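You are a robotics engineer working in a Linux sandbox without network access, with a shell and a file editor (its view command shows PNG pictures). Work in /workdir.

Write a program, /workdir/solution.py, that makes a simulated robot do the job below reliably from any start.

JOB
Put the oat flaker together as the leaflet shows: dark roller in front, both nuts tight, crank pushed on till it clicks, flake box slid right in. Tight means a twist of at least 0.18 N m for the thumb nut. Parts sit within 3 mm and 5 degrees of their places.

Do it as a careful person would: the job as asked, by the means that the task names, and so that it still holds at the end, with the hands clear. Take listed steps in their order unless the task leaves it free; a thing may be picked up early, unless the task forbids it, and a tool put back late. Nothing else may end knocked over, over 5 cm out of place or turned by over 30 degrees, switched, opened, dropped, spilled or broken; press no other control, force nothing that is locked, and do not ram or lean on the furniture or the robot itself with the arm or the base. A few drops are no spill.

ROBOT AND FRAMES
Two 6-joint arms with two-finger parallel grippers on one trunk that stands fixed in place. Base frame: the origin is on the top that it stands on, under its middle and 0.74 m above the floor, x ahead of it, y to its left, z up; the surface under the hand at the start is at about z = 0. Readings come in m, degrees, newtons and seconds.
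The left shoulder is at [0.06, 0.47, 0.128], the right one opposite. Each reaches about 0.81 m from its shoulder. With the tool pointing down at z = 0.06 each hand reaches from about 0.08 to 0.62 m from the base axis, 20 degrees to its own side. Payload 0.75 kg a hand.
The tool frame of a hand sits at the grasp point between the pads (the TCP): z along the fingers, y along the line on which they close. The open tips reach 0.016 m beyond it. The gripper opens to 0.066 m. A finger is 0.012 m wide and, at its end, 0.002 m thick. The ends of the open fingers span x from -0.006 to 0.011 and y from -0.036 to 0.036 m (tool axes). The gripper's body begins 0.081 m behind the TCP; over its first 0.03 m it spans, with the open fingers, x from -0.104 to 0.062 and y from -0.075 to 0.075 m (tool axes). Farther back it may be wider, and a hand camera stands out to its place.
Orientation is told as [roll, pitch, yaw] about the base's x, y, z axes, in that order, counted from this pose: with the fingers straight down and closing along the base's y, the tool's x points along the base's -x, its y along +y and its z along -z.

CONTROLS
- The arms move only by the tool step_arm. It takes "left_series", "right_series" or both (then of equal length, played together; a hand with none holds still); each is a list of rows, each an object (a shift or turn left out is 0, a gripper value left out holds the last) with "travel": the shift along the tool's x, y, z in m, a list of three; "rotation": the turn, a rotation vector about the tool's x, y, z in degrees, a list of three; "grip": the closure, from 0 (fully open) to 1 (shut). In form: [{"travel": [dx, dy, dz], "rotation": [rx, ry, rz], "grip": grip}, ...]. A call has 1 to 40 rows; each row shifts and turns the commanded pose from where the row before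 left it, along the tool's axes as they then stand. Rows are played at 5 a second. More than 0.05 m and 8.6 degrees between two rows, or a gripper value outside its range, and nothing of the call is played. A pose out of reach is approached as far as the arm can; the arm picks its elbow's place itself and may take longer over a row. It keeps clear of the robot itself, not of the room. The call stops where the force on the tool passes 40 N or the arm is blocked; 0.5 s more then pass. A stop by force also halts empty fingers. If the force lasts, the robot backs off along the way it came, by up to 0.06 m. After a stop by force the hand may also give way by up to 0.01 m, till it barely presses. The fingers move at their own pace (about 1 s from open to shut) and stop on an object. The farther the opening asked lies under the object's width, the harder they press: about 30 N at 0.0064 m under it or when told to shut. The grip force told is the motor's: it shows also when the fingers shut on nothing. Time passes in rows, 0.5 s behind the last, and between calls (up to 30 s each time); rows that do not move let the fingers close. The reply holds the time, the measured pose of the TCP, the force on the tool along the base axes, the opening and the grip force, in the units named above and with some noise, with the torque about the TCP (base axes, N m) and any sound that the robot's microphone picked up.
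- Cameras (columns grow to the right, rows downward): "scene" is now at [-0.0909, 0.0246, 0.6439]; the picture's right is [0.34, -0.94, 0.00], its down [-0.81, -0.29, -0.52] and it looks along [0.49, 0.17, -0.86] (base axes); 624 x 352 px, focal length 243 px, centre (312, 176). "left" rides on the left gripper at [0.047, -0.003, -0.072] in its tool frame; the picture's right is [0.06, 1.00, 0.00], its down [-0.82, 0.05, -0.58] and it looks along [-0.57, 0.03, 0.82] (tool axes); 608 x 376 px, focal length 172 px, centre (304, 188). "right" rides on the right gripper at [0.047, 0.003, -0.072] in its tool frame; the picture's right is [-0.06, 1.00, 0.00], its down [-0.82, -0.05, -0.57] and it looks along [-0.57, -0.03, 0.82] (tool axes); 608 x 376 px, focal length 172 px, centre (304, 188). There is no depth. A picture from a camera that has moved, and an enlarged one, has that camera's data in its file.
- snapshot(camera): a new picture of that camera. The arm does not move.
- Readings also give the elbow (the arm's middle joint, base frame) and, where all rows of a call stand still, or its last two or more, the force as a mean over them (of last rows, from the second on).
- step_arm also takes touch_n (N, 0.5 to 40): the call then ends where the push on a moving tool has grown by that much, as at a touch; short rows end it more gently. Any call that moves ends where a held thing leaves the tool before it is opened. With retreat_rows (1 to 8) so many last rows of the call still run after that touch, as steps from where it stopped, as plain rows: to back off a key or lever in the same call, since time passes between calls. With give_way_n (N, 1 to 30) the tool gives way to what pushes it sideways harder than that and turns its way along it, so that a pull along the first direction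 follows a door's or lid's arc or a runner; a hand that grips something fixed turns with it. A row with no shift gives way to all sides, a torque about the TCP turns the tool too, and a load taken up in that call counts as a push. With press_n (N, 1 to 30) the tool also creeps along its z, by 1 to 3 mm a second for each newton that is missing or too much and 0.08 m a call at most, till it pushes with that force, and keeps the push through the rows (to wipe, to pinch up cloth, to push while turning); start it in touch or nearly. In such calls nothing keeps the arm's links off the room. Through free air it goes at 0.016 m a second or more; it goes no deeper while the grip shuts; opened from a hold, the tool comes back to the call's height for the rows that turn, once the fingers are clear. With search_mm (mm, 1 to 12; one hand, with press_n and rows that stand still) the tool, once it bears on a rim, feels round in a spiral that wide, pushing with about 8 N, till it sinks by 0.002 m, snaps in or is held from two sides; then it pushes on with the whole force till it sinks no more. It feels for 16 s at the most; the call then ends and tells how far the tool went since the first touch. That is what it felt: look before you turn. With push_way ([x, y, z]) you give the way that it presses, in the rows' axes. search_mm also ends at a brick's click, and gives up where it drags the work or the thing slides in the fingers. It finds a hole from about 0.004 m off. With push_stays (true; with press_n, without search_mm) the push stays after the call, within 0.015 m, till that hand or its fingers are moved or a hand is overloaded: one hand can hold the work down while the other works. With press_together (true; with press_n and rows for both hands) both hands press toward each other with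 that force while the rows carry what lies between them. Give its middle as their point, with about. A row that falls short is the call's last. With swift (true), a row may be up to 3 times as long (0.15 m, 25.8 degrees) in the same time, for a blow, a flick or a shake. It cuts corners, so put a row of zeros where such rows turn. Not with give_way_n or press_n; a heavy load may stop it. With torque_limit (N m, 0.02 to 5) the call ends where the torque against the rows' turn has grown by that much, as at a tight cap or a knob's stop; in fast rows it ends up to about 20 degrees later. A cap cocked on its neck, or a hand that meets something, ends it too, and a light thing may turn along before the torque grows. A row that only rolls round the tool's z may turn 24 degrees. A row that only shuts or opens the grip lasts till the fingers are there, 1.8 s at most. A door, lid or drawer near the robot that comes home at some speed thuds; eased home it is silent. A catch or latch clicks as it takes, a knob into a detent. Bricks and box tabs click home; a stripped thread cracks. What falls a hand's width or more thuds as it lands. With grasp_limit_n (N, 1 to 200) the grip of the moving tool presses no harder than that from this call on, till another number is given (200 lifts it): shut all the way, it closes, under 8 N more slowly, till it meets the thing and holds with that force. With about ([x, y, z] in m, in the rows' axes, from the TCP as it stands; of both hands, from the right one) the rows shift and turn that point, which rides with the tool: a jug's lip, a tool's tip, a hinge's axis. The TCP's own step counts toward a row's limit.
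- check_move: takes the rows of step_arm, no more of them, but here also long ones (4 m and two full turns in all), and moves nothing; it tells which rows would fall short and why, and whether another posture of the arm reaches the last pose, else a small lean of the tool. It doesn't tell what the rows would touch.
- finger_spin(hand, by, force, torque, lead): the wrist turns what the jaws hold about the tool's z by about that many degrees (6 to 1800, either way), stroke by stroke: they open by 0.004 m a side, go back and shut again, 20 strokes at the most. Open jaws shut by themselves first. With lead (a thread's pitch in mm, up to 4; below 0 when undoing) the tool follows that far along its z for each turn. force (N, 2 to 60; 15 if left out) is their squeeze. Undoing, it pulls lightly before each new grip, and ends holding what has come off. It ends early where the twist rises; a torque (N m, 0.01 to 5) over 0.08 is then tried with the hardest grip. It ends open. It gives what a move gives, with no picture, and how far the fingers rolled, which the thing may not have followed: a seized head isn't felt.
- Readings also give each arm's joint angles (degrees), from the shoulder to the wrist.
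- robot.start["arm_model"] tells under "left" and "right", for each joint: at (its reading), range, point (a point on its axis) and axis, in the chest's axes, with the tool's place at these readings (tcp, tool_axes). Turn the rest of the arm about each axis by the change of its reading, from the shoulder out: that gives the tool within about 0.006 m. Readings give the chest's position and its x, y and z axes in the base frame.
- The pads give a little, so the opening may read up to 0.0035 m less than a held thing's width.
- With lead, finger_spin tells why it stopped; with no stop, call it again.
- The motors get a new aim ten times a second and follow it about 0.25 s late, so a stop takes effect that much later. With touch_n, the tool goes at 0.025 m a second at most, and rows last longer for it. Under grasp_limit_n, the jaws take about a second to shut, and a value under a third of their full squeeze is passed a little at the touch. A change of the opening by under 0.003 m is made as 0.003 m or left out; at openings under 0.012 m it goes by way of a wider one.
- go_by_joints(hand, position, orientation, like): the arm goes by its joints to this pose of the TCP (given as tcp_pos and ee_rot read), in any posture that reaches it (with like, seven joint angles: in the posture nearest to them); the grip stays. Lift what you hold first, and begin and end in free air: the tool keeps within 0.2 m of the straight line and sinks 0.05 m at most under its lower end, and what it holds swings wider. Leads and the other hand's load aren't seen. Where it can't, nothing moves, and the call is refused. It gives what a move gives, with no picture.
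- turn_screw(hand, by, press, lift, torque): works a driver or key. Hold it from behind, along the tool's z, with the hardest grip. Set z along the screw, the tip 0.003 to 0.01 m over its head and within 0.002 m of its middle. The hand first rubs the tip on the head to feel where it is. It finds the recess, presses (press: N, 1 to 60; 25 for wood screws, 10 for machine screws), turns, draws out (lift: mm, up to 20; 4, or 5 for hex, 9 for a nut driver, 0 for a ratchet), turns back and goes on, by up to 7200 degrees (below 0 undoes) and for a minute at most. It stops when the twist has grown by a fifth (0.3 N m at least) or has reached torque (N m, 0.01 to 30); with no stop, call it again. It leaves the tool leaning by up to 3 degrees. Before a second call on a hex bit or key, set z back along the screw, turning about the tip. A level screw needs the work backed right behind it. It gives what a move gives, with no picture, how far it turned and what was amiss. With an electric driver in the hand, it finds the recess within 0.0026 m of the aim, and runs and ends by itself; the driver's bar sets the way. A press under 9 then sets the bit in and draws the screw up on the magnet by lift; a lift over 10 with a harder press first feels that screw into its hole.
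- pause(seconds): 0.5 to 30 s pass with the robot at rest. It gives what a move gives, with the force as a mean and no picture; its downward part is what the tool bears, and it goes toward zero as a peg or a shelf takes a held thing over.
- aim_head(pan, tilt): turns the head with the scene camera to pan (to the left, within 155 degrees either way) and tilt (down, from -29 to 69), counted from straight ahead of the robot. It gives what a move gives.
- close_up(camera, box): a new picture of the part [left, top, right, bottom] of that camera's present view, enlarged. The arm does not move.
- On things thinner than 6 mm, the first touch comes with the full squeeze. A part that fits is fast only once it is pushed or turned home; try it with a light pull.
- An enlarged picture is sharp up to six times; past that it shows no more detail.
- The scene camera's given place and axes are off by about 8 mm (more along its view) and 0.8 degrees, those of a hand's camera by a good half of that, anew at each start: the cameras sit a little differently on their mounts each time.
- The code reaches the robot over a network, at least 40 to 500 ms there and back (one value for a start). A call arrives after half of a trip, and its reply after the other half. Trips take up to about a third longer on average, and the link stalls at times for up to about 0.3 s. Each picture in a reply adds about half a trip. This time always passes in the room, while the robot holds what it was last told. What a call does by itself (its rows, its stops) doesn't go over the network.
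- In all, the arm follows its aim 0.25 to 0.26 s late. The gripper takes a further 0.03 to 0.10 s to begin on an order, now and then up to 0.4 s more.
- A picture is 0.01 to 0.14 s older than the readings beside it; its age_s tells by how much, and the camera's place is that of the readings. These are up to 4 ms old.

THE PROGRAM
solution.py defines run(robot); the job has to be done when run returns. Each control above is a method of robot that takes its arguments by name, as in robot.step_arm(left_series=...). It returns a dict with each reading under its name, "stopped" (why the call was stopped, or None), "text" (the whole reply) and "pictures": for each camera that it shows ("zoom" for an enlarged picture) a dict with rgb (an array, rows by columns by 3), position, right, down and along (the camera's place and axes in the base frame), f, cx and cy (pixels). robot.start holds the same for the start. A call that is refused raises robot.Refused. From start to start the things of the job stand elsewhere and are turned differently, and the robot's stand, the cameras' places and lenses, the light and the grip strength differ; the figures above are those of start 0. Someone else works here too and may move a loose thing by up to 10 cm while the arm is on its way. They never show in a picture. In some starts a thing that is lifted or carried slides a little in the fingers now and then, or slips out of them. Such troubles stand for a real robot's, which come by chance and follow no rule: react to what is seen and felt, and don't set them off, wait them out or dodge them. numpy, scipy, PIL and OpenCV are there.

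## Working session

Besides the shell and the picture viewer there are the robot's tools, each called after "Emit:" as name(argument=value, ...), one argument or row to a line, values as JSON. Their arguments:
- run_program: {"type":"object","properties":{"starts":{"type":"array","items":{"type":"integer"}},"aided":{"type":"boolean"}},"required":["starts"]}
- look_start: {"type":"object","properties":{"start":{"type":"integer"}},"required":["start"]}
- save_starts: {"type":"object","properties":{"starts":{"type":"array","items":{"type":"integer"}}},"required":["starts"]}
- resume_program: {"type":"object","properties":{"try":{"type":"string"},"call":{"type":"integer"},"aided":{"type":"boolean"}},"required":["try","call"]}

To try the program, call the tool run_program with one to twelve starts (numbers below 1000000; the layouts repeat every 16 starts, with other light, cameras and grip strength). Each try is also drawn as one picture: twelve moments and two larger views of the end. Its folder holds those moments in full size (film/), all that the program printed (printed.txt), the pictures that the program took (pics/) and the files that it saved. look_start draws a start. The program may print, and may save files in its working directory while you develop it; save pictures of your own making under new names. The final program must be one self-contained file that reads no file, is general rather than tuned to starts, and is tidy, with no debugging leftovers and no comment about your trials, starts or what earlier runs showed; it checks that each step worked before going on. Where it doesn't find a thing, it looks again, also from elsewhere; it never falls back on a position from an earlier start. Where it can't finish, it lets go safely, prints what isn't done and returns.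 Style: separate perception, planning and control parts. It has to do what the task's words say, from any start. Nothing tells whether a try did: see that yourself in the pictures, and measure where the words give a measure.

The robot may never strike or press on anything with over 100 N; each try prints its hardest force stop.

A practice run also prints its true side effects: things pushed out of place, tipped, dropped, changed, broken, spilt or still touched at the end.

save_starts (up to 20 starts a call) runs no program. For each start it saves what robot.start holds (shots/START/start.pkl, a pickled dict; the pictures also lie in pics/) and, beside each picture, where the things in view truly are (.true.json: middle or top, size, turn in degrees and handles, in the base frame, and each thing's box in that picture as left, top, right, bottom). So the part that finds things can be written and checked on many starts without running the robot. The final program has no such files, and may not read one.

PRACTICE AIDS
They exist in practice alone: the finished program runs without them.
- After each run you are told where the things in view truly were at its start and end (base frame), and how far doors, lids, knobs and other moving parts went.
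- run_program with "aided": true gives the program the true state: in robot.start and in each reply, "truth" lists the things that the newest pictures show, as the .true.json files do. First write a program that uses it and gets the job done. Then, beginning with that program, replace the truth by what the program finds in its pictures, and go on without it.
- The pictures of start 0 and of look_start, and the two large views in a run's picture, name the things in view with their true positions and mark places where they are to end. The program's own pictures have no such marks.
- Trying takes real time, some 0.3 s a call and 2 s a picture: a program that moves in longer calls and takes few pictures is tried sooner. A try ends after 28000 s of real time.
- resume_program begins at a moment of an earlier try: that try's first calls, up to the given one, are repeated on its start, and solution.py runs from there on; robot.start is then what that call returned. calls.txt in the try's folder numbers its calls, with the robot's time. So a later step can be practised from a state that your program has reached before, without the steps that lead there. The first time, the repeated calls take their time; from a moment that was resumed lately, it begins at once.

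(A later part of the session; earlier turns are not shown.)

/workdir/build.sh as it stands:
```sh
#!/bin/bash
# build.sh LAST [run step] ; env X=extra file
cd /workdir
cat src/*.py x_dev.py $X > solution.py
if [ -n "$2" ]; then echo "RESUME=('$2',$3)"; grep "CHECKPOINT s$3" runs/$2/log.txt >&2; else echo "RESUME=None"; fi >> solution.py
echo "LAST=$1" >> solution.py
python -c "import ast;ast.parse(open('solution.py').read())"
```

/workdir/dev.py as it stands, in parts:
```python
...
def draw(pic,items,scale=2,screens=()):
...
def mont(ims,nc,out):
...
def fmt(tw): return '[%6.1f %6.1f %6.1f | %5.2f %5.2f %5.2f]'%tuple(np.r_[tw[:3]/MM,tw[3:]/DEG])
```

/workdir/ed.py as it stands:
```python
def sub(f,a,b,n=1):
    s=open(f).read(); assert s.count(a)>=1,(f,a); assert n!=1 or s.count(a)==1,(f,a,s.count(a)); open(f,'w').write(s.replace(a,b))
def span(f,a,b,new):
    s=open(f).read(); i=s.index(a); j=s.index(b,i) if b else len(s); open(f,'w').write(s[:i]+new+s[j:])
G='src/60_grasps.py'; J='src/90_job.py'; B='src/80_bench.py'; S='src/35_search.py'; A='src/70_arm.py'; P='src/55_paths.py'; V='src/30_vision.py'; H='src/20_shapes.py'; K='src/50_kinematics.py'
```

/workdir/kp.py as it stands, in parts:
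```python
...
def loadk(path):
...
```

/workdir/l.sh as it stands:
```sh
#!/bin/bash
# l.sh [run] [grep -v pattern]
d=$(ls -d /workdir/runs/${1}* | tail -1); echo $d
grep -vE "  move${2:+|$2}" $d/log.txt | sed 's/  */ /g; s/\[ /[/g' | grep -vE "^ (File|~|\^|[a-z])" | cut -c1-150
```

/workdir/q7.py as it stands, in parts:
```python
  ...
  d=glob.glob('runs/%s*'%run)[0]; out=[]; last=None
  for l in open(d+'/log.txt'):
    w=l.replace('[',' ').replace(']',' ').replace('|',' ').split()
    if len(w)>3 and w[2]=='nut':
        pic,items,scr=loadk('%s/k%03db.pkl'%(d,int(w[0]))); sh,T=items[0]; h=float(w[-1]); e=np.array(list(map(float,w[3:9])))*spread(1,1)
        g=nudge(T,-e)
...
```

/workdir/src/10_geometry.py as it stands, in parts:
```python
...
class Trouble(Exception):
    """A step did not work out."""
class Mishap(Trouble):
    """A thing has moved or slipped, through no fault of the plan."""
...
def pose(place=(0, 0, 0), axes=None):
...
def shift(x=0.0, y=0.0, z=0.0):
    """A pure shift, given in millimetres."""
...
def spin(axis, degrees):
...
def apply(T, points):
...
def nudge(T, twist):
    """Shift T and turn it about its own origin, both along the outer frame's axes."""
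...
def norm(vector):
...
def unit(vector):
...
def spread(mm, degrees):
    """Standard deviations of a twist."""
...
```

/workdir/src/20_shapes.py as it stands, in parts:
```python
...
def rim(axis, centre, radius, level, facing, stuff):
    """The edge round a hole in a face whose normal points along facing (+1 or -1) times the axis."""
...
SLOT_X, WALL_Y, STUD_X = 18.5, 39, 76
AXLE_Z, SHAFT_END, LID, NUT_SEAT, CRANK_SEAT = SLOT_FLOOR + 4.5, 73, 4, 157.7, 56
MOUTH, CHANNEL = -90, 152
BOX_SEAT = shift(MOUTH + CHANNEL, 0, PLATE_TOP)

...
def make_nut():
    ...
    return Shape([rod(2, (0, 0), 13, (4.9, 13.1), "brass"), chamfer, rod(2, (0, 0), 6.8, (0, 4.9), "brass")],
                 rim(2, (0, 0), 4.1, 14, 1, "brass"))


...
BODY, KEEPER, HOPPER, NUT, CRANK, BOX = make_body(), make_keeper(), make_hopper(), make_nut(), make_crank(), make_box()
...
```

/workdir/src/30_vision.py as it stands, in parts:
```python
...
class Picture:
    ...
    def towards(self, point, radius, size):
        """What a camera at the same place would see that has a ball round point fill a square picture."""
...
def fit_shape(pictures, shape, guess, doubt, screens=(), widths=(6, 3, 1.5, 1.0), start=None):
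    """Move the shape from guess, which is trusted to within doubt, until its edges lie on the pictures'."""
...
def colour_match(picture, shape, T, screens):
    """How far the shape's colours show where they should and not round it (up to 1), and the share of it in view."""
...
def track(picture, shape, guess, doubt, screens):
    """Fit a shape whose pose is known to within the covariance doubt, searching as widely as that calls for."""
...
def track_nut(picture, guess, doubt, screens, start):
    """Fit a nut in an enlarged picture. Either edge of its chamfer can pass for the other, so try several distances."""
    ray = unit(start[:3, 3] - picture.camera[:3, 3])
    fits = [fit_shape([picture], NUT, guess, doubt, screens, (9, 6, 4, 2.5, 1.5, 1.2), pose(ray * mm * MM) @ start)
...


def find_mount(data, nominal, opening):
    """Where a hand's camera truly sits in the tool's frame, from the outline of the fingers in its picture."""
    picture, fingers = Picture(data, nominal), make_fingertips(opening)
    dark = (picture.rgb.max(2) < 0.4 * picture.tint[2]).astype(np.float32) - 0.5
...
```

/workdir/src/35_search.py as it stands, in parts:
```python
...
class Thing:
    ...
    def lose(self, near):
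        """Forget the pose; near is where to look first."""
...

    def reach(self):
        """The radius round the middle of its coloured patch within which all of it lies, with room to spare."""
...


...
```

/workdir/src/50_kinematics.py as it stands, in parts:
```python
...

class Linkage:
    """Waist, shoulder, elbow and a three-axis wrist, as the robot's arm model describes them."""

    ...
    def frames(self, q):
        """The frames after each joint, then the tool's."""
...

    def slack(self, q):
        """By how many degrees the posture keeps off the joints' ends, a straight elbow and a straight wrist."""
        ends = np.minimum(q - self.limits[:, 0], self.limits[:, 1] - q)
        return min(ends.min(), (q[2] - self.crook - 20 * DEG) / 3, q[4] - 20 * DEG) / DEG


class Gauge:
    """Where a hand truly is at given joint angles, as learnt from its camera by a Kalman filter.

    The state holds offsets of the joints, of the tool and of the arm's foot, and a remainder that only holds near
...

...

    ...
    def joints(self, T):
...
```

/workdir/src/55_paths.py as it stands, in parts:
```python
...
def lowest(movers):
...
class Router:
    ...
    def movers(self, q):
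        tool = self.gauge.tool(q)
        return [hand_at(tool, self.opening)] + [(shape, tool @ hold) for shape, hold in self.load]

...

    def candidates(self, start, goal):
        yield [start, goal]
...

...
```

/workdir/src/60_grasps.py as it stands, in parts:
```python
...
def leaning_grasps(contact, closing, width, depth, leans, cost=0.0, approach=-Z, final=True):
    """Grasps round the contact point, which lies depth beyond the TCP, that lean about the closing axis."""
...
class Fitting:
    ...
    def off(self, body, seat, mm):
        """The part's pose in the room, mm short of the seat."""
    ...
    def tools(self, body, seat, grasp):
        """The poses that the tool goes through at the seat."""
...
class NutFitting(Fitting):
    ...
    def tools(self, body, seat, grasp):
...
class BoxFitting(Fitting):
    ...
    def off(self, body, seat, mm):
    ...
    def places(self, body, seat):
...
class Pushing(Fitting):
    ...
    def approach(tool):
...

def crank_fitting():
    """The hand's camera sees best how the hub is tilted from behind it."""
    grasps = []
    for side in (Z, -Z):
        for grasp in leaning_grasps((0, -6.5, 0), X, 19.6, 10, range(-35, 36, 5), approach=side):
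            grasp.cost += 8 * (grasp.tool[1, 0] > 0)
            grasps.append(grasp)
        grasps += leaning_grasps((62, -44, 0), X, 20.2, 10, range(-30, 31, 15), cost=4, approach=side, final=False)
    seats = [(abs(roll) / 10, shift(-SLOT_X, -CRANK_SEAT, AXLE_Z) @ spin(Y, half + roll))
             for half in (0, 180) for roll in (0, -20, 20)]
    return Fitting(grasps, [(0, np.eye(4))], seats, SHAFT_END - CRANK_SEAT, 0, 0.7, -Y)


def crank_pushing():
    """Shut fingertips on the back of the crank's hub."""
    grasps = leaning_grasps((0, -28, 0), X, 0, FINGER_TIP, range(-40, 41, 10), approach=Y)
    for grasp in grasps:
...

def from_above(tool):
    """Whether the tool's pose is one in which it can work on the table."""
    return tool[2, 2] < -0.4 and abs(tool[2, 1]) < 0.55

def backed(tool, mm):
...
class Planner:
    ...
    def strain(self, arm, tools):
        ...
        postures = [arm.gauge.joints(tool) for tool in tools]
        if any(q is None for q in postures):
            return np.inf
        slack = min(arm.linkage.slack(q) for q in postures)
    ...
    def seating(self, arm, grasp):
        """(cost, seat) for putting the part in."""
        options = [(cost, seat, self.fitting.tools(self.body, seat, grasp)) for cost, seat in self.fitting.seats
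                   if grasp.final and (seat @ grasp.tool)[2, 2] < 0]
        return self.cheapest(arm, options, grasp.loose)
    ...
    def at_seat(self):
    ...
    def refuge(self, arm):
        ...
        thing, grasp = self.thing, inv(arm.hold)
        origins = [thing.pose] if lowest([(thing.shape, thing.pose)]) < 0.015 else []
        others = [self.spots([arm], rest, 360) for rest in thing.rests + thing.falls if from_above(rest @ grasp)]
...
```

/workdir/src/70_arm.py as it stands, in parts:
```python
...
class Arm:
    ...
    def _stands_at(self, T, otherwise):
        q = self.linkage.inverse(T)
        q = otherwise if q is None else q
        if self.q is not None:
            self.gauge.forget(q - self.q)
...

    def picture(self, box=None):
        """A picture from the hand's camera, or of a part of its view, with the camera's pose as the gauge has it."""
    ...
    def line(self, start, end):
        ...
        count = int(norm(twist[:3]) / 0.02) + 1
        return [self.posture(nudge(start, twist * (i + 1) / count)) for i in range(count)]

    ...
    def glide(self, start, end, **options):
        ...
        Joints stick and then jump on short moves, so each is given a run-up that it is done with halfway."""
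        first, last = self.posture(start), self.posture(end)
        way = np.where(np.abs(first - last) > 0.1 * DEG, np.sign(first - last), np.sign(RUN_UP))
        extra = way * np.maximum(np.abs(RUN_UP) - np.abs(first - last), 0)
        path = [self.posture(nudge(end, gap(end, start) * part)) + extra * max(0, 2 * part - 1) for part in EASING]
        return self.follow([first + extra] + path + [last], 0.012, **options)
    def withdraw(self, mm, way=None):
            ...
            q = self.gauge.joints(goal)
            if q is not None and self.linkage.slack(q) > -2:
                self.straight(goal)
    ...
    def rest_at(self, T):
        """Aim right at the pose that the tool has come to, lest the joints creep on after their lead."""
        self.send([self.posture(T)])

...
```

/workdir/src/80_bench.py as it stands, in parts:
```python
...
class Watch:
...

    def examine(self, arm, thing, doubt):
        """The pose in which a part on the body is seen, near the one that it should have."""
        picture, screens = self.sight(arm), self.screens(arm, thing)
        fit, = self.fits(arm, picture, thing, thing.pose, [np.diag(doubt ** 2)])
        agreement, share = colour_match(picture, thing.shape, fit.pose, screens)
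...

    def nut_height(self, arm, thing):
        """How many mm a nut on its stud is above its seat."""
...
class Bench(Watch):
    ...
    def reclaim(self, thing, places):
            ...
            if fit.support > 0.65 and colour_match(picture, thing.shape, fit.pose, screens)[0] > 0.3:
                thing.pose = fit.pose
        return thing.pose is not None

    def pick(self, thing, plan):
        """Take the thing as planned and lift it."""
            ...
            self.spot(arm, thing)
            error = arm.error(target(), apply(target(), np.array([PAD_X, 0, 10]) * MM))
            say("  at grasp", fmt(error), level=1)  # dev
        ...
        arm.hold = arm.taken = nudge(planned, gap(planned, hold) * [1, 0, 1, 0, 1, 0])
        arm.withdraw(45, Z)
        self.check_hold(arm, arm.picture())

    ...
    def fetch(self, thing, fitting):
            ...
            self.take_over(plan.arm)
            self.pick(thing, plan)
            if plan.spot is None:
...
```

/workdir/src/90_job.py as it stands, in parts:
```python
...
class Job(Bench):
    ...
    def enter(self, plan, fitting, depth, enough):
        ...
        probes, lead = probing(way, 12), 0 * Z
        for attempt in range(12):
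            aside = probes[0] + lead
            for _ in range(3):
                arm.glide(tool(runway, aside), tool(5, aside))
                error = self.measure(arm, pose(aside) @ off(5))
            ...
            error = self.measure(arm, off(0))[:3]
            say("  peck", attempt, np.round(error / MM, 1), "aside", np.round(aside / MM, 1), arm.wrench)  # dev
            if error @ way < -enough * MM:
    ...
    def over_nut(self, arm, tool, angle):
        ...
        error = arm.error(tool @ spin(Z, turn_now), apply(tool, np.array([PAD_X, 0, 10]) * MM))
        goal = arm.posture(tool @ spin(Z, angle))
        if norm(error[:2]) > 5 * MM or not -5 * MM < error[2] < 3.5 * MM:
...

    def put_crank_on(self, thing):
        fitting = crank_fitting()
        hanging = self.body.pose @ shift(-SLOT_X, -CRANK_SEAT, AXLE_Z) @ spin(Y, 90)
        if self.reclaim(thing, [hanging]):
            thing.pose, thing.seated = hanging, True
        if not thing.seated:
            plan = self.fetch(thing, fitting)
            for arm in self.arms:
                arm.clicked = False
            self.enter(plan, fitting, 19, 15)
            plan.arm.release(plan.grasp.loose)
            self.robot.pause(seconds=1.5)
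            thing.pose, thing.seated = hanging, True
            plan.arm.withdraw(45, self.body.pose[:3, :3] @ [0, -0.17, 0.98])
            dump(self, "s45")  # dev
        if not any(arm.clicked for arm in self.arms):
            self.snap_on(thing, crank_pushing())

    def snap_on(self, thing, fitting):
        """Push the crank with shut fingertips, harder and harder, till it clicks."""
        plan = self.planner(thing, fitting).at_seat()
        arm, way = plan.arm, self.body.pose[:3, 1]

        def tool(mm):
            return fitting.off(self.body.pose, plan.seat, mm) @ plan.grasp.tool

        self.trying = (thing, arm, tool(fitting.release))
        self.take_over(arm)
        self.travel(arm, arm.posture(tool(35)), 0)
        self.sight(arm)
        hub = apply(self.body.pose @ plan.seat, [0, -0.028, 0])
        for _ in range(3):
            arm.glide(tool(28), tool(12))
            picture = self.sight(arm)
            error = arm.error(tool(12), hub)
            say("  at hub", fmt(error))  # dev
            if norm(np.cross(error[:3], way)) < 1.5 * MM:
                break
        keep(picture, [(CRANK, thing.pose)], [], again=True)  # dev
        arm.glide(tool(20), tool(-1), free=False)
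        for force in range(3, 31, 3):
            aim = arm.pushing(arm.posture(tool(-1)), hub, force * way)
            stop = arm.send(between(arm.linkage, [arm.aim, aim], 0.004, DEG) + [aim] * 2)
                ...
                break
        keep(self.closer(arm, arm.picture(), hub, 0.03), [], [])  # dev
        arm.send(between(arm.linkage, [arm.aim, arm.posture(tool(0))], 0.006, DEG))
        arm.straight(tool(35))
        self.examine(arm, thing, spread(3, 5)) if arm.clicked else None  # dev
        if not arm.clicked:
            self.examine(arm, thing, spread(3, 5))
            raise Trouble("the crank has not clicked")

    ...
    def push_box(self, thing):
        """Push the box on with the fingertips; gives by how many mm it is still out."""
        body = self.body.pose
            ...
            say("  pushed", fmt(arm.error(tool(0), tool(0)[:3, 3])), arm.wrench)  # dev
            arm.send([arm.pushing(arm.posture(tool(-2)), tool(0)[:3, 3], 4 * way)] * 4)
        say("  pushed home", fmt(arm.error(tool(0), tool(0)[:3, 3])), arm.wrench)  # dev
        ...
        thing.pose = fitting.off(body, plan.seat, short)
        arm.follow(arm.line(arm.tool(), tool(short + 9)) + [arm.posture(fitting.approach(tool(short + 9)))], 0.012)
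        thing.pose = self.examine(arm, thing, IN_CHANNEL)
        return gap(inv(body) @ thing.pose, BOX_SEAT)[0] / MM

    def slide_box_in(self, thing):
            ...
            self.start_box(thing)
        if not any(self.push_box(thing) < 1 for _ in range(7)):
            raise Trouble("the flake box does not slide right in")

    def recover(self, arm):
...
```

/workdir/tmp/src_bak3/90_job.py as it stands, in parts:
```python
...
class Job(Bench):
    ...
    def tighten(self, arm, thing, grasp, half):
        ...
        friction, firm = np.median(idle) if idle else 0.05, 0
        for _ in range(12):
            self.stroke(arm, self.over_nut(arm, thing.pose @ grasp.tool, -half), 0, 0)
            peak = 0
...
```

View /workdir/tmp/m.jpg

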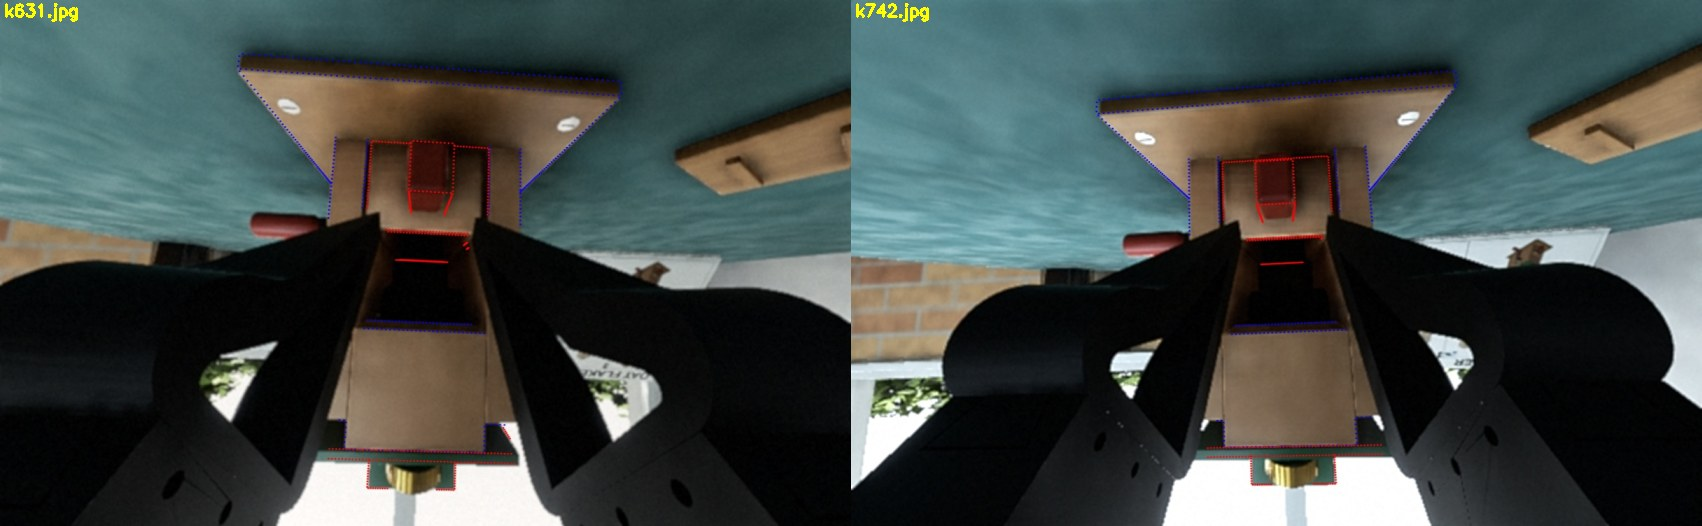

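```bash
cd /workdir && cp -r src tmp/src_bak5 && cat > e5.py <<'E'
from ed import *
sub(H,'''rim(2, (0, 0), 4.1, 14, 1, "brass"))''','''rim(2, (0, 0), 4.1, 14, 1, "brass") + rim(2, (0, 0), 13, 13.1, 1, "brass"))''')
span(V,'''    ray = unit(start[:3, 3] - picture.camera[:3, 3])''','''

def find_mount''','''    fits = [fit_shape([picture], NUT, guess, doubt, screens, (9, 6, 4, 2.5, 1.5, 1.2), start)]
    ray = unit(apply(fits[0].pose, 14 * MM * Z) - picture.camera[:3, 3])
    fits += [fit_shape([picture], NUT, guess, doubt, screens, (4, 2.5, 1.5, 1.2), pose(ray * mm * MM) @ fits[0].pose)
             for mm in (-3, 3, -6, 6)]
    return max(fits, key=lambda fit: fit.support)
''')
span(K,'''    def slack(self, q):''','''

class Gauge''','''    def slack(self, q):
        """By how many degrees the posture keeps off the joints' ends, a straight elbow, a straight wrist, and a wrist
        that is drawn in over the waist."""
        ends = np.minimum(q - self.limits[:, 0], self.limits[:, 1] - q)
        out = self.upper * np.sin(q[1] + self.crook) + self.fore * np.sin(q[1] + q[2])
        return min(ends.min(), (q[2] - self.crook - 20 * DEG) / 3, q[4] - 20 * DEG, (out - 0.09) / 0.2) / DEG
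''')
sub(K,'''class Linkage:''','''def together(*postures):
    """Whether the postures are all of one kind, so that no joint has to swing round between them."""
    return all(q is not None for q in postures) and np.ptp(postures, axis=0).max() < 100 * DEG


class Linkage:''')
span(P,'''        tool = self.gauge.tool(q)
        lifted''','''    def candidates''','''        tool, linkage = self.gauge.tool(q), self.gauge.linkage
        out = (tool[:3, 3] - linkage.shoulder) * [1, 1, 0]
        straight, outwards = (self.gauge.joints(pose(rise * way) @ tool) for way in (Z, Z + 0.4 * unit(out)))
        leaning = [q - np.eye(6)[1] * part * rise / norm(out) for part in (1, 0.6, 0.3)]
        usable = (lifted for lifted in (straight, leaning[0], outwards, *leaning[1:])
                  if together(q, lifted) and linkage.slack(lifted) > min(0, linkage.slack(q) - 0.1))
        return next(usable, q)

''')
sub(G,'''        if any(q is None for q in postures):
            return np.inf''','''        if not together(*postures):
            return np.inf''')
# arm
sub(A,'''        q = otherwise if q is None else q
''','''        q = q if together(q, otherwise) else otherwise
''')
sub(A,'''    def picture(self, box=None):''','''    def near(self, T):
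        """The posture for a pose close to the present one."""
        q = self.posture(T)
        if not together(q, self.q):
            raise Trouble(f"the {self.side} wrist is at the end of its turn")
        return q

    def picture(self, box=None):''')
sub(A,"return [self.posture(nudge(start, twist * (i + 1) / count))","return [self.near(nudge(start, twist * (i + 1) / count))")
sub(A,"first, last = self.posture(start), self.posture(end)","first, last = self.near(start), self.near(end)")
sub(A,"path = [self.posture(nudge(end,","path = [self.near(nudge(end,")
sub(A,"if q is not None and self.linkage.slack(q) > -2:","if together(q, self.q) and self.linkage.slack(q) > min(-2, self.linkage.slack(self.q)):")
sub(A,"self.send([self.posture(T)])","self.send([self.near(T)])")
sub(J,"goal = arm.posture(tool @ spin(Z, angle))","goal = arm.near(tool @ spin(Z, angle))")
sub(J,"aim = arm.pushing(arm.posture(tool(-1)), hub, force * way)","aim = arm.pushing(arm.near(tool(-1)), hub, force * way)")
sub(J,"[arm.aim, arm.posture(tool(0))], 0.006, DEG))","[arm.aim, arm.near(tool(0))], 0.006, DEG))")
sub(J,"arm.pushing(arm.posture(tool(-2)), tool(0)","arm.pushing(arm.near(tool(-2)), tool(0)")
sub(J,"[arm.posture(fitting.approach(tool(short + 9)))]","[arm.near(fitting.approach(tool(short + 9)))]")
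# crank
sub(G,'''def crank_fitting():
    """The hand's camera sees best how the hub is tilted from behind it."""
    grasps = []
    for side in (Z, -Z):
        for grasp in leaning_grasps((0, -6.5, 0), X, 19.6, 10, range(-35, 36, 5), approach=side):
            grasp.cost += 8 * (grasp.tool[1, 0] > 0)
            grasps.append(grasp)
        grasps += leaning_grasps((62, -44, 0), X, 20.2, 10, range(-30, 31, 15), cost=4, approach=side, final=False)
    seats = [(abs(roll) / 10, shift(-SLOT_X, -CRANK_SEAT, AXLE_Z) @ spin(Y, half + roll))
             for half in (0, 180) for roll in (0, -20, 20)]
''','''def crank_hanging(mm):
    """The crank's pose in the body's frame where it hangs on its shaft, mm short of its seat and drooping with that."""
    return shift(-SLOT_X, -CRANK_SEAT - mm, AXLE_Z) @ spin(X, mm) @ spin(Y, 90)


def crank_fitting():
    """The crank is taken by its hub as it lies or hangs. The hand's camera sees the hub's tilt best from behind it."""
    grasps = []
    for side, closing, y in ((Z, X, -6.5), (-Z, X, -6.5), (X, Z, -10)):
        for grasp in leaning_grasps((0, y, 0), closing, 19.6, 10, range(-35, 36, 5), approach=side):
            grasp.cost += 8 * (grasp.tool[1, 0] > 0)
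            grasps.append(grasp)
    for side in (Z, -Z):
        grasps += leaning_grasps((62, -44, 0), X, 20.2, 10, range(-30, 31, 15), cost=4, approach=side, final=False)
    seats = [(abs(roll) / 10, crank_hanging(0) @ spin(Y, quarter + roll))
             for quarter in (-90, 90, 0) for roll in (0, -20, 20)]
''')
sub(G,"if grasp.final and (seat @ grasp.tool)[2, 2] < 0]","if grasp.final and (seat @ grasp.tool)[2, 2] < self.fitting.STEEPNESS]")
E
python e5.py && cat > q8.py <<'E'
from kp import *
import re,os
def test(f,name):
    pic,items,scr=loadk(f); body=[T for s,T,m in scr if s is BODY]; 
    st=pickle.load(open(os.path.dirname(f)+'/s45.state','rb')); body=st['things']['body']['pose']
    scr=[s for s in scr if s[0] is not CRANK]
    if not any(s[0] is BODY for s in scr): scr.append((BODY,body,0.0005))
    out=[]
    for mm in (0,7,14):
        g=body@crank_hanging(mm)
        fit=track(pic,CRANK,g,np.diag(spread([1,3,1],[4,6,4])**2),scr); c=colour_match(pic,CRANK,fit.pose,scr)[0]
        out.append((fit.support*c,fit,c))
    best=max(out,key=lambda o:o[0])
    print(name,' '.join('%.2f/%.2f/%.1f'%(o[1].support,o[2],gap(body@crank_hanging(0),o[1].pose)[1]/MM) for o in out),fmt(gap(body@crank_hanging(0),best[1].pose)))
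    v=pic.towards(apply(best[1].pose,[0,-0.02,0]),0.05,240); im=draw(v,[(CRANK,best[1].pose)],1,scr); cv2.putText(im,name,(4,16),0,0.5,(0,255,255),1); return im
ims=[]
for d in sorted(glob.glob('runs/0[34]*')):
    try: L=open(d+'/log.txt').read().split('\n')
    except: continue
    k=[int(l.split()[0]) for l in L if 'CHECKPOINT s45' in l]
    if not k: continue
    for c in range(k[0]+1,k[0]+12):
        f='%s/k%03db.pkl'%(d,c)
        if os.path.exists(f): ims.append(test(f,d[5:])); break
for c in (539,541,554,556,572,591,609): ims.append(test('runs/045_start43/k%03db.pkl'%c,str(c)))
mont(ims,6,'tmp/m.jpg'); print(len(ims))
E
python q8.py
```

```text
038_start4 0.94/0.92/-0.9 0.94/0.90/-3.5 0.94/0.90/-1.8 [  -0.1   -0.9   -3.1 | 10.75 -1.31 -0.28]
041_start16 0.91/0.88/-1.9 0.95/0.88/-1.6 0.95/0.88/-1.7 [  -0.6   -1.6   -3.1 | 12.58 -3.16  2.02]
041_start19 0.96/0.93/-3.1 0.95/0.91/-4.2 0.97/0.92/-3.1 [  -0.7   -3.1   -1.7 |  6.16 -0.99  2.59]
044_start33 0.90/0.87/-3.3 0.94/0.88/-4.1 0.91/0.87/-2.9 [  -0.6   -4.1   -0.9 |  9.68 -4.59  1.43]
044_start35 0.90/0.89/0.4 0.87/0.85/-2.7 0.89/0.80/0.0 [  -1.3    0.4   -3.9 | 12.58 -1.62  2.33]
044_start37 0.86/0.84/1.8 0.95/0.89/-4.6 0.97/0.89/-3.8 [  -0.9   -3.8   -1.7 |  8.17 -1.56  1.60]
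044_start38 0.91/0.89/-0.5 0.86/0.87/-4.9 0.91/0.88/-0.9 [  -0.3   -0.5   -3.8 | 11.85 -0.42  1.17]
045_start42 0.95/0.88/-2.8 0.99/0.89/-3.2 0.96/0.90/-1.2 [  -0.3   -3.2   -1.3 | 10.22  0.08  0.74]
045_start43 0.75/0.47/-0.2 0.69/0.68/-8.4 0.86/0.82/-15.2 [  -0.8  -15.2   -1.6 | 21.44 -8.44  3.77]
045_start44 0.95/0.87/-2.6 0.97/0.86/-2.8 0.96/0.86/-1.7 [  -0.3   -2.8   -1.4 | 10.17 -2.25 -0.11]
045_start45 0.96/0.90/-2.8 0.96/0.90/-5.3 0.90/0.88/-6.8 [  -0.6   -2.8   -3.2 |  6.33 -1.26  1.17]
539 0.68/0.54/1.7 0.74/0.68/-5.3 0.95/0.87/-7.7 [  -0.6   -7.7   -3.0 | 23.38  4.52 23.00]
541 0.74/0.83/0.9 0.74/0.83/-9.8 0.74/0.83/-10.8 [  -1.0   -9.8   -0.3 | 22.67  3.19 22.81]
554 0.74/0.85/0.7 0.82/0.85/-9.6 0.80/0.84/-10.6 [  -0.1   -9.6   -0.5 | 22.30  5.51 25.74]
556 0.70/0.81/7.5 0.89/0.88/-4.7 0.88/0.89/-6.3 [   1.8   -4.7   -0.2 | 22.19  6.57 23.39]
572 0.54/0.34/-1.2 0.58/0.45/-0.0 0.55/0.45/-15.1 [   2.5   -0.0   -0.8 | 11.46  6.44  9.67]
591 0.64/0.38/7.0 0.54/0.07/-4.0 0.65/-0.10/-19.3 [   1.9    7.0   -1.3 | -2.16  3.22 12.65]
609 0.62/0.27/5.8 0.54/0.60/-12.7 0.63/0.39/-13.4 [   1.6  -12.7   -0.3 |  5.88 -3.92 22.63]
18
```

View /workdir/tmp/m.jpg

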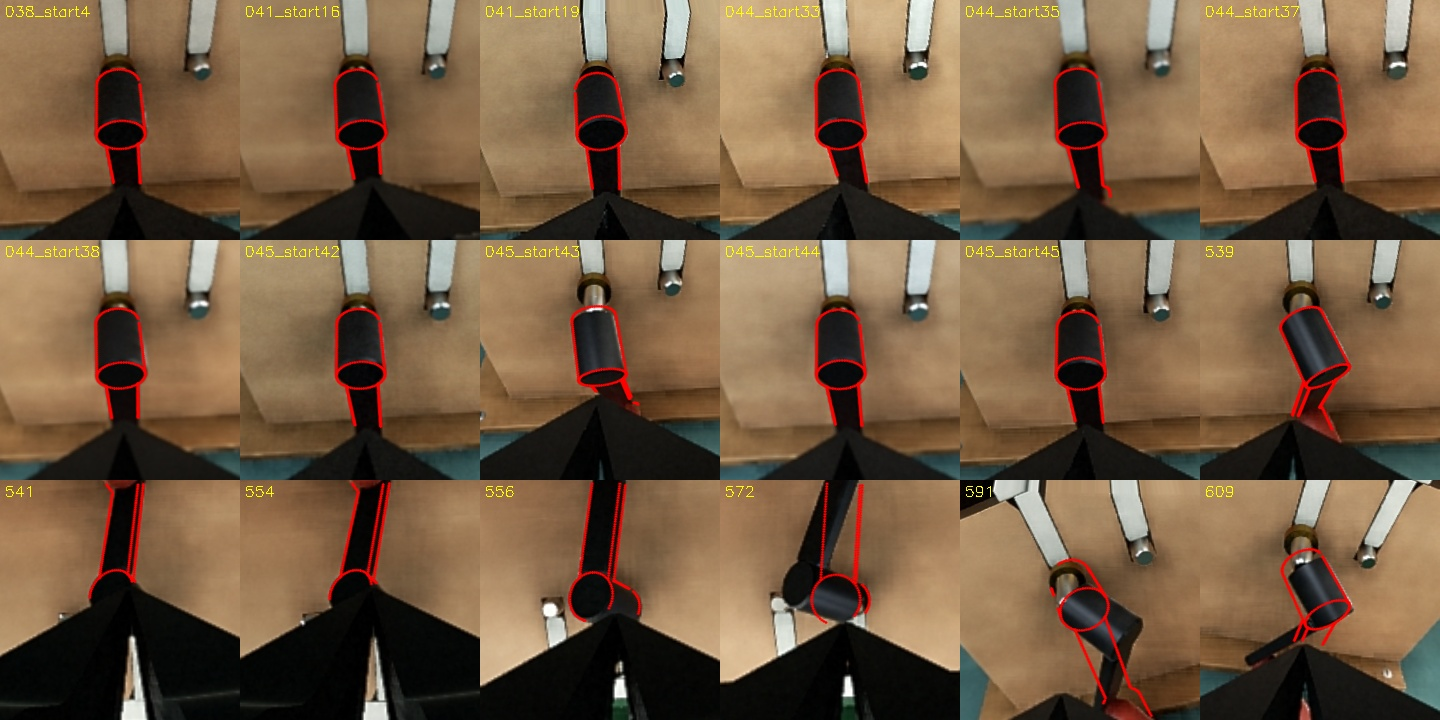

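```bash
cd /workdir && cat > e6.py <<'E'
from ed import *
sub(G,'''        options = [(cost, seat, self.fitting.tools(self.body, seat, grasp)) for cost, seat in self.fitting.seats
                   if grasp.final and (seat @ grasp.tool)[2, 2] < self.fitting.STEEPNESS]''','''        options = [(cost, seat, self.fitting.tools(self.body, seat, grasp)) for cost, seat in self.fitting.seats
                   if grasp.final and from_above(seat @ grasp.tool, 0)]''')
sub(G,'''def from_above(tool):
    """Whether the tool's pose is one in which it can work on the table."""
    return tool[2, 2] < -0.4 and abs(tool[2, 1]) < 0.55''','''def from_above(tool, steepness=0.4):
    """Whether the tool points downwards, with its fingers side by side."""
    return tool[2, 2] < -steepness and abs(tool[2, 1]) < 0.55''')
sub(G,'''    return shift(-SLOT_X, -CRANK_SEAT - mm, AXLE_Z) @ spin(X, mm) @ spin(Y, 90)''','''    return shift(-SLOT_X, -CRANK_SEAT - mm, AXLE_Z - 1.5) @ spin(X, 8 + 0.9 * mm) @ spin(Y, 90)''')
sub(G,'''    seats = [(abs(roll) / 10, crank_hanging(0) @ spin(Y, quarter + roll))
             for quarter in (-90, 90, 0) for roll in (0, -20, 20)]''','''    seats = [(abs(roll) / 10, shift(-SLOT_X, -CRANK_SEAT, AXLE_Z) @ spin(Y, quarter + roll))
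             for quarter in (0, 180, 90) for roll in (0, -20, 20)]''')
sub(G,"origins = [thing.pose] if lowest([(thing.shape, thing.pose)]) < 0.015 else []","origins = [] if thing.aloft() else [thing.pose]")
sub(S,'''    def reach(self):''','''    def aloft(self):
        """Whether it is up on the body rather than on the table."""
        return apply(self.pose, self.shape.corners)[:, 2].min() > 0.015

    def reach(self):''')
span(B,'''    def examine(self, arm, thing, doubt):''','''    def nut_height''','''    def best_fit(self, arm, thing, places, doubt):
        """The best fit for a part on the body near one of the places, and how well its colours agree."""
        picture, screens = self.sight(arm), self.screens(arm, thing)
        fits = [self.fits(arm, picture, thing, T, [np.diag(doubt ** 2)])[0] for T in places]
        rated = [(fit, colour_match(picture, thing.shape, fit.pose, screens)[0]) for fit in fits]
        return max(rated, key=lambda pair: pair[0].support * pair[1])

    def examine(self, arm, thing, doubt, others=()):
        """The pose in which a part on the body is seen, near the one that it should have or one of the others."""
        fit, agreement = self.best_fit(arm, thing, [thing.pose, *others], doubt)
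        say("examine", thing.name, fmt(gap(thing.pose, fit.pose)), "%.2f %d col %.2f" % (fit.support, fit.count, agreement))  # dev
        if fit.support < 0.45 or agreement < 0.2:
            thing.lose(thing.pose[:3, 3])
            raise Trouble(f"the {thing.name} is not where it was put")
        return fit.pose

''')
span(B,'''            picture, screens = self.sight(arm), self.screens(arm, thing)
            fits = [self.fits(arm, picture, thing, T, [np.diag(spread(4, 3)''','''                thing.pose = fit.pose
        return''','''            fit, agreement = self.best_fit(arm, thing, places, spread(4, 3))
            say("reclaim", thing.name, fmt(gap(places[0], fit.pose)), "%.2f %d col %.2f" % (fit.support, fit.count, agreement))  # dev
            if fit.support > 0.65 and agreement > 0.3:
''')
span(B,'''    def pick(self, thing, plan):''','''            error = arm.error(target(), apply''','''    def pick(self, thing, plan, way_out):
        """Take the thing as planned and lift it; from the body, draw it off along way_out."""
        arm, grasp, aloft = plan.arm, plan.grasp, thing.aloft()
        thing.pose = thing.pose @ plan.twin

        def target():
            return thing.pose @ plan.tilt @ grasp.tool

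        look = functools.partial(self.sight, arm) if aloft else functools.partial(self.spot, arm, thing)
        self.trying = (thing, arm, target())
        self.travel(arm, arm.posture(backed(target(), 55)), grasp.wide)
        look()
        arm.glide(backed(target(), 55), backed(target(), 30))
        look()
        if aloft:
            thing.pose = self.examine(arm, thing, spread(2, 3))
        tolerance = spread([1.2, 1.2, 1.8], [2, 2, 1.2])
        for patience in (1, 1.3, 1.8, 2.5):
            arm.glide(backed(target(), 30), target())
            look()
''')
sub(B,'''        arm.withdraw(45, Z)
        self.check_hold''','''        arm.withdraw(45, way_out if aloft else Z)
        self.check_hold''')
sub(B,"self.pick(thing, plan)","self.pick(thing, plan, self.body.pose[:3, :3] @ fitting.way)")
span(J,'''    def put_crank_on(self, thing):''','''        for _ in range(3):
            arm.glide(tool(28)''','''    def put_crank_on(self, thing):
        """Hang the crank on its shaft, let it swing down, and push it home."""
        fitting, body = crank_fitting(), self.body.pose
        hanging = [body @ crank_hanging(mm) for mm in (2, 8, 14)]
        self.reclaim(thing, hanging)
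        if not thing.seated:
            plan = self.fetch(thing, fitting)
            for arm in self.arms:
                arm.clicked = False
            self.enter(plan, fitting, 19, 15)
            plan.arm.release(plan.grasp.loose)
            self.robot.pause(seconds=1.5)
            plan.arm.grip(plan.grasp.wide)
            thing.pose, thing.seated = hanging[0], True
            plan.arm.withdraw(45, body[:3, :3] @ [0, -0.17, 0.98])
            dump(self, "s45")  # dev
        if not any(arm.clicked for arm in self.arms):
            self.snap_on(thing, crank_pushing(), hanging)

    def snap_on(self, thing, fitting, hanging):
        """Push the crank with shut fingertips, harder and harder, till it clicks. Askew, it would only jam."""
        plan = self.planner(thing, fitting).at_seat()
        arm, way = plan.arm, self.body.pose[:3, 1]

        def tool(mm):
            return fitting.off(self.body.pose, plan.seat, mm) @ plan.grasp.tool

        self.trying = (thing, arm, tool(fitting.release))
        self.take_over(arm)
        self.travel(arm, arm.posture(tool(35)), 0)
        seen = self.examine(arm, thing, spread([1, 3, 1], [4, 6, 4]), hanging[1:])
        if norm(apply(seen, HUB_BACK) - apply(hanging[0], HUB_BACK)) > 7.5 * MM:
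            thing.pose, thing.seated = seen, False
            raise Mishap("the crank hangs askew on its shaft")
        hub = apply(self.body.pose @ plan.seat, HUB_BACK)
''')
sub(J,'''            picture = self.sight(arm)
            error = arm.error(tool(12), hub)''','''            self.sight(arm)
            error = arm.error(tool(12), hub)''')
sub(J,'''        keep(picture, [(CRANK, thing.pose)], [], again=True)  # dev
''','')
sub(J,'''        keep(self.closer(arm, arm.picture(), hub, 0.03), [], [])  # dev
''','')
sub(J,'''        self.examine(arm, thing, spread(3, 5)) if arm.clicked else None  # dev
        if not arm.clicked:
            self.examine(arm, thing, spread(3, 5))
''','''        if not arm.clicked:
''')
sub(H,'''BOX_SEAT = shift''','''HUB_BACK = -28 * MM * Y
BOX_SEAT = shift''')
sub(G,"leaning_grasps((0, -28, 0), X, 0,","leaning_grasps(HUB_BACK / MM, X, 0,")
sub(J,'''        """Push the box on with the fingertips; gives by how many mm it is still out."""''','''        """Push the box on with the fingertips; gives by how many mm it is felt and seen to be still out."""''')
sub(J,'''        return gap(inv(body) @ thing.pose, BOX_SEAT)[0] / MM
''','''        return [gap(inv(body) @ T, BOX_SEAT)[0] / MM for T in (fitting.off(body, plan.seat, short), thing.pose)]
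''')
sub(J,'''        if not any(self.push_box(thing) < 1 for _ in range(7)):
            raise Trouble("the flake box does not slide right in")
''','''        before = np.inf
        for _ in range(7):
            felt, seen = self.push_box(thing)
            if felt < 3.5 and (seen < 1 or seen < 8 and before - felt < 1):
                return
            before = felt
        raise Trouble("the flake box does not slide right in")
''')
sub(J,'''        for attempt in range(12):
            aside''','''        for _ in range(12):
            aside''')
sub(J,'''say("  peck", attempt, np''','''say("  peck", 12 - len(probes), np''')
E
python e6.py; grep -hE "pushed home" runs/04[1-5]*/log.txt | awk '{print $6,$7}' | tr '\n' ';'; cat > q9.py <<'E'
from st import *
job=load('045_start42',8); thing=job.things['flake box']
fitting=choose_box_fitting(job.arms,thing,job.body.pose,job.obstacles(thing))
plan=job.planner(thing,fitting).plan(); arm=plan.arm
job.arms[1].q=job.arms[1].parking
T=pose(0.045*Z)@thing.pose@plan.twin@plan.tilt@plan.grasp.tool
arm.q=arm.posture(T); arm.held=thing; arm.hold=inv(plan.grasp.tool); arm.opening=57
goal=arm.posture(fitting.off(job.body.pose,plan.seat,fitting.entry+16)@plan.grasp.tool)
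t=time.time(); ps,tight=job.router(arm).way(arm.q,goal); print(time.time()-t,tight)
for q in ps:
    f=arm.linkage.frames(q); w=f[4][:3,3]-arm.linkage.shoulder
    print(np.round(q/DEG),'wrist out %.0f up %.0f'%(w@(f[0][:3,0])/MM,w[2]/MM),where(f[-1]),'slack %.0f'%arm.linkage.slack(q))
for run in ('045_start43','045_start42','045_start45','044_start35'):
  job=load(run,45); thing=job.things['crank']
  for T in (crank_hanging(14), crank_hanging(8)@spin(X,-22)):
    thing.pose=job.body.pose@T; thing.seated=False; t=time.time()
    plan=job.planner(thing,crank_fitting()).plan(); print(run,plan.arm.side,'%.1f'%plan.cost,lean(thing.pose@plan.grasp.tool),plan.spot,np.round(plan.seat[:3,0],2),'%.1fs'%(time.time()-t))
E
python q9.py
```

```text
1.2 -0.6;1.3 -0.0;-1.6 1.3;-0.4 0.4;-1.8 0.9;2.0 -0.9;2.3 1.8;2.7 1.0;2.1 1.7;-1.5 -0.6;2.7 2.0;2.0 1.5;2.3 2.2;2.3 0.8;2.5 1.4;2.2 1.7;1.9 0.4;1.9 -0.1;1.8 -0.6;1.7 0.1;1.9 -0.2;1.8 -0.6;1.8 -0.6;2.1 0.6;1.9 0.3;1.9 -1.2;1.7 -0.6;1.8 -0.2;1.3 0.7;5.153622388839722 0.19460917827340085
[ 29. -29. 148.   5.  43. 172.] wrist out 170 up 146 (257 349 84 -33°) slack 3
[ 29. -33. 142.   5.  53. 173.] wrist out 170 up 184 (256 348 122 -33°) slack 2
[ 21. -36.  92.   4.  94. 175.] wrist out 120 up 446 (262 377 402 -27°) slack 0
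[ 87.   9.  69. -15.  75. -91.] wrist out 402 up 346 (135 -17 302 5°) slack 13
[ 83.  36.  59. -14.  83. -93.] wrist out 523 up 184 (177 -51 118 3°) slack 9
[ 83.  38.  65. -15.  75. -91.] wrist out 523 up 134 (177 -51 68 3°) slack 11
045_start43 right 3.0 36 None [ 0.  0. -1.] 2.9s
045_start43 right 4.4 30 None [ 0.  0. -1.] 2.9s
045_start42 right 3.0 36 None [ 0.  0. -1.] 2.4s
045_start42 right 4.4 30 None [ 0.  0. -1.] 2.4s
045_start45 right 3.0 36 None [ 0.  0. -1.] 2.2s
045_start45 right 4.4 30 None [ 0.  0. -1.] 2.2s
044_start35 right 3.0 36 None [ 0.  0. -1.] 2.9s
044_start35 right 4.4 30 None [ 0.  0. -1.] 2.9s
```

```bash
cd /workdir && python - <<'E'
from ed import *
sub(J,"if felt < 3.5 and (seen","if felt < 5 and (seen")
E
./build.sh 9 045_start43 45
```

```text
524 966 CHECKPOINT s45 call 524
```

Emit:
resume_program(
  try="045_start43",
  call=524,
)

```text
start 43: the program ran to its end; ended at 1248 s after 108 calls; force stops 0; side effects: none; picture: runs/047_start43/film.png
truly, at the start (base frame, m): dark drive roller middle [0.126, 0.146, 0.026], turned -176.0 degrees; pale roller middle [0.202, 0.16, 0.026], turned -176.0 degrees; bearing keeper middle [0.499, 0.082, 0.024], turned -155.0 degrees; bearing keeper middle [0.407, 0.127, 0.024], turned 68.0 degrees; hopper middle [0.452, -0.218, 0.028], turned 21.0 degrees; flake box middle [0.375, 0.337, 0.022], turned 76.0 degrees; thumb nut middle [0.34, -0.212, 0.007], turned -100.0 degrees; thumb nut middle [0.23, -0.302, 0.007], turned 69.0 degrees; crank middle [0.205, -0.205, 0.01], turned -16.0 degrees; roller rest middle [0.162, 0.157, 0.006], turned -86.0 degrees; leaflet middle [0.65, 0.231, 0.133], turned -90.0 degrees
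truly, at the end (base frame, m): hopper middle [0.32, 0.0, 0.18], turned -90.0 degrees; flake box middle [0.234, 0.0, 0.03], turned -89.0 degrees; thumb nut middle [0.244, 0.0, 0.164], turned -127.0 degrees; crank middle [0.301, -0.092, 0.067], turned 179.0 degrees; roller rest middle [0.162, 0.157, 0.006], turned -86.0 degrees
^^^^^^
  File "solution.py", line 1447, in choose_box_push
    raise Trouble("no hand can push the box")
<run_path>.Trouble: no hand can push the box
```

```bash
cd /workdir; ./l.sh 047_start43 "sight|hold" | cut -c1-130
```

```text
/workdir/runs/047_start43
527 974 examine crank [-2.0 -11.3 -6.6 |20.55 -8.90 5.81] 0.98 236 col 0.93
527 974 TROUBLE Mishap('the crank hangs askew on its shaft')
529 976 PLAN crank right 3.0 direct lean 90 tilt 0
531 985 spot crank [1.4 -0.5 -0.1 |-0.37 -0.41 -1.23] 0.84 0.96 180
533 988 spot crank [-0.3 0.4 0.1 | 0.02 -0.08 0.54] 0.85 0.93 252
535 990 spot crank [0.2 -0.5 1.4 | 0.07 0.20 -0.24] 0.88 0.94 319
535 990 at grasp [0.1 -1.0 0.4 |-0.02 0.49 -0.32]
536 992 closed 18.4 of 19.6
542 998 hover [-0.5 -0.0 1.0 | 0.11 0.30 0.10]
544 1001 hover [-0.1 -0.1 -0.6 | 0.35 0.13 0.12]
545 1006 pressed [-3.5 -9.9 2.9 0. 0.01 0.06]
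546 1007 !! step_arm stopped in row 2 (right hand): the force on the tool changed by as much as was asked; the commanded pose now 
546 1007 touched [-0.8 -2.4 2.5 -0.09 -0.05 -0.04]
547 1007 peck 0 [0.8 20.4 -2. ] aside [0. 0. 0.] [-0.8 -2.4 2.5 -0.09 -0.05 -0.04]
551 1014 CHECKPOINT s45 call 551
553 1022 examine crank [0.2 6.0 -0.7 |-6.12 0.22 0.16] 0.97 229 col 0.87
555 1025 at hub [1.9 0.3 2.9 | 0.43 -0.43 0.09]
557 1028 at hub [0.4 -0.2 -0.1 | 0.26 -0.26 0.02]
559 1032 push 3 [-1.4 -0.7 1.2 | 0.08 0.03 0.25] [0.1 -8.6 -1.5 0.02 -0.04 0. ]
560 1033 push 6 [-1.4 -1.0 0.8 | 0.09 0.03 0.25] [1. -13.2 -0.9 -0.08 -0.07 -0.04]
561 1034 !! step_arm heard: snap
561 1034 push 9 [-0.9 -1.6 0.3 |-0.02 -0.02 0.16] [-0.5 -16. -1. 0.07 0.02 0.1 ]
563 1037 CHECKPOINT s8 call 563
563 1037 box fitting 40 -1
564 1037 PLAN flake box left 7.3 (60 -152 0 -120°) lean 0 tilt 0
567 1082 spot flake box [-0.7 0.7 2.2 | 0.21 0.05 -0.31] 0.67 0.76 540
569 1085 spot flake box [-1.2 0.4 -0.1 |-0.12 -0.44 0.02] 0.67 0.74 482
571 1088 spot flake box [1.0 0.1 -0.7 |-0.09 -0.19 -0.06] 0.78 0.84 467
571 1088 at grasp [0.7 -0.4 0.1 | 0.11 -0.08 -0.24]
572 1090 closed 57.3 of 58.0
577 1101 put down [0.3 1.0 -1.1 | 0.31 0.24 0.15] [-0.5 0. 8.5 0.14 -0.23 0.04]
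580 1104 spot flake box [0.3 0.8 -0.7 |-0.52 0.38 -0.14] 0.71 0.79 544
580 1104 PLAN flake box right 3.4 direct lean 32 tilt 0
583 1124 spot flake box [-0.2 -1.1 -0.9 | 0.08 -0.17 -0.09] 0.69 0.90 408
585 1126 spot flake box [0.1 -0.0 -0.5 | 0.16 -0.06 0.01] 0.61 0.88 421
587 1129 spot flake box [0.7 1.5 -0.1 | 0.20 0.14 -0.02] 0.55 0.85 434
587 1129 at grasp [1.0 2.2 -0.6 | 0.44 -0.34 -0.30]
589 1132 spot flake box [-0.7 1.2 -0.0 | 0.07 0.17 -0.16] 0.58 0.87 438
589 1132 at grasp [-0.3 1.0 -0.5 | 0.07 0.08 -0.25]
590 1134 closed 57.3 of 58.0
593 1139 !! step_arm heard: thud / stopped in row 6 (right hand): the held thing left the tool; the commanded pose is now the meas
593 1139 STOP stopped in row 6 (right hand): the held thing left the tool; the commanded pose is now the measured one
593 1139 TROUBLE Mishap('the flake box slipped out of the fingers')
593 1139 box fitting 40 -1
597 1174 search flake box [0.78] (55 -150 -0 -127°)
597 1174 PLAN flake box right 3.7 direct lean 32 tilt 0
599 1188 spot flake box [0.2 -0.8 -1.3 | 0.10 -0.17 0.20] 0.69 0.89 404
601 1191 spot flake box [-0.3 -0.8 -0.1 | 0.07 -0.08 -0.01] 0.66 0.89 421
603 1193 spot flake box [-0.3 0.2 -0.3 | 0.22 0.13 -0.07] 0.57 0.91 439
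603 1193 at grasp [-0.5 0.4 0.3 | 0.28 -0.13 -0.12]
604 1195 closed 57.3 of 58.0
611 1210 hover [0.7 1.4 -1.5 |-0.56 -0.18 0.36]
613 1212 hover [-0.7 -0.1 -0.6 |-0.11 0.03 0.04]
615 1215 peck 0 [10.5 -3.8 -1.3] aside [0. 0. 0.] [-8. 6.2 0.6 -0.27 0.09 -0.46]
617 1218 in [-0.8 -0.1 0.1 | 0.47 0.11 0.06] [-1. 7. -2.3 -0.12 0. -0.08]
622 1226 regrip 57.3 [0.4 0.8 1.8 | 0.57 -0.22 -0.04] [0.3 0. 4.3 0.2 0.03 0.1 ]
623 1228 stroke [-2.7 1.3 4.7 | 0.35 0.20 0.32] [-2.2 5.5 1.8 -0.21 0.01 -0.1 ]
627 1233 regrip 57.3 [-0.5 -0.2 0.2 | 0.11 0.09 -0.07] [0.2 -0.9 4.5 0.24 -0.04 0.08]
628 1235 stroke [-1.7 -0.1 0.6 |-0.09 0.06 0.26] [-0.7 -3.8 2.1 -0.02 0.05 -0.07]
631 1238 examine flake box [-4.9 1.5 0.6 |-0.13 -0.02 0.77] 0.82 669 col 0.86
631 1238 TROUBLE Trouble('no hand can push the box')
632 1248 TROUBLE Trouble('no hand can push the box')
632 1248 TROUBLE Trouble('no hand can push the box')
632 1248 TROUBLE Trouble('no hand can push the box')
632 1248 TROUBLE Trouble('no hand can push the box')
632 1248 Traceback (most recent call last):
 "flake box": lambda: self.slide_box_in(things["flake box"]),
<run_path>.Trouble: no hand can push the box
```

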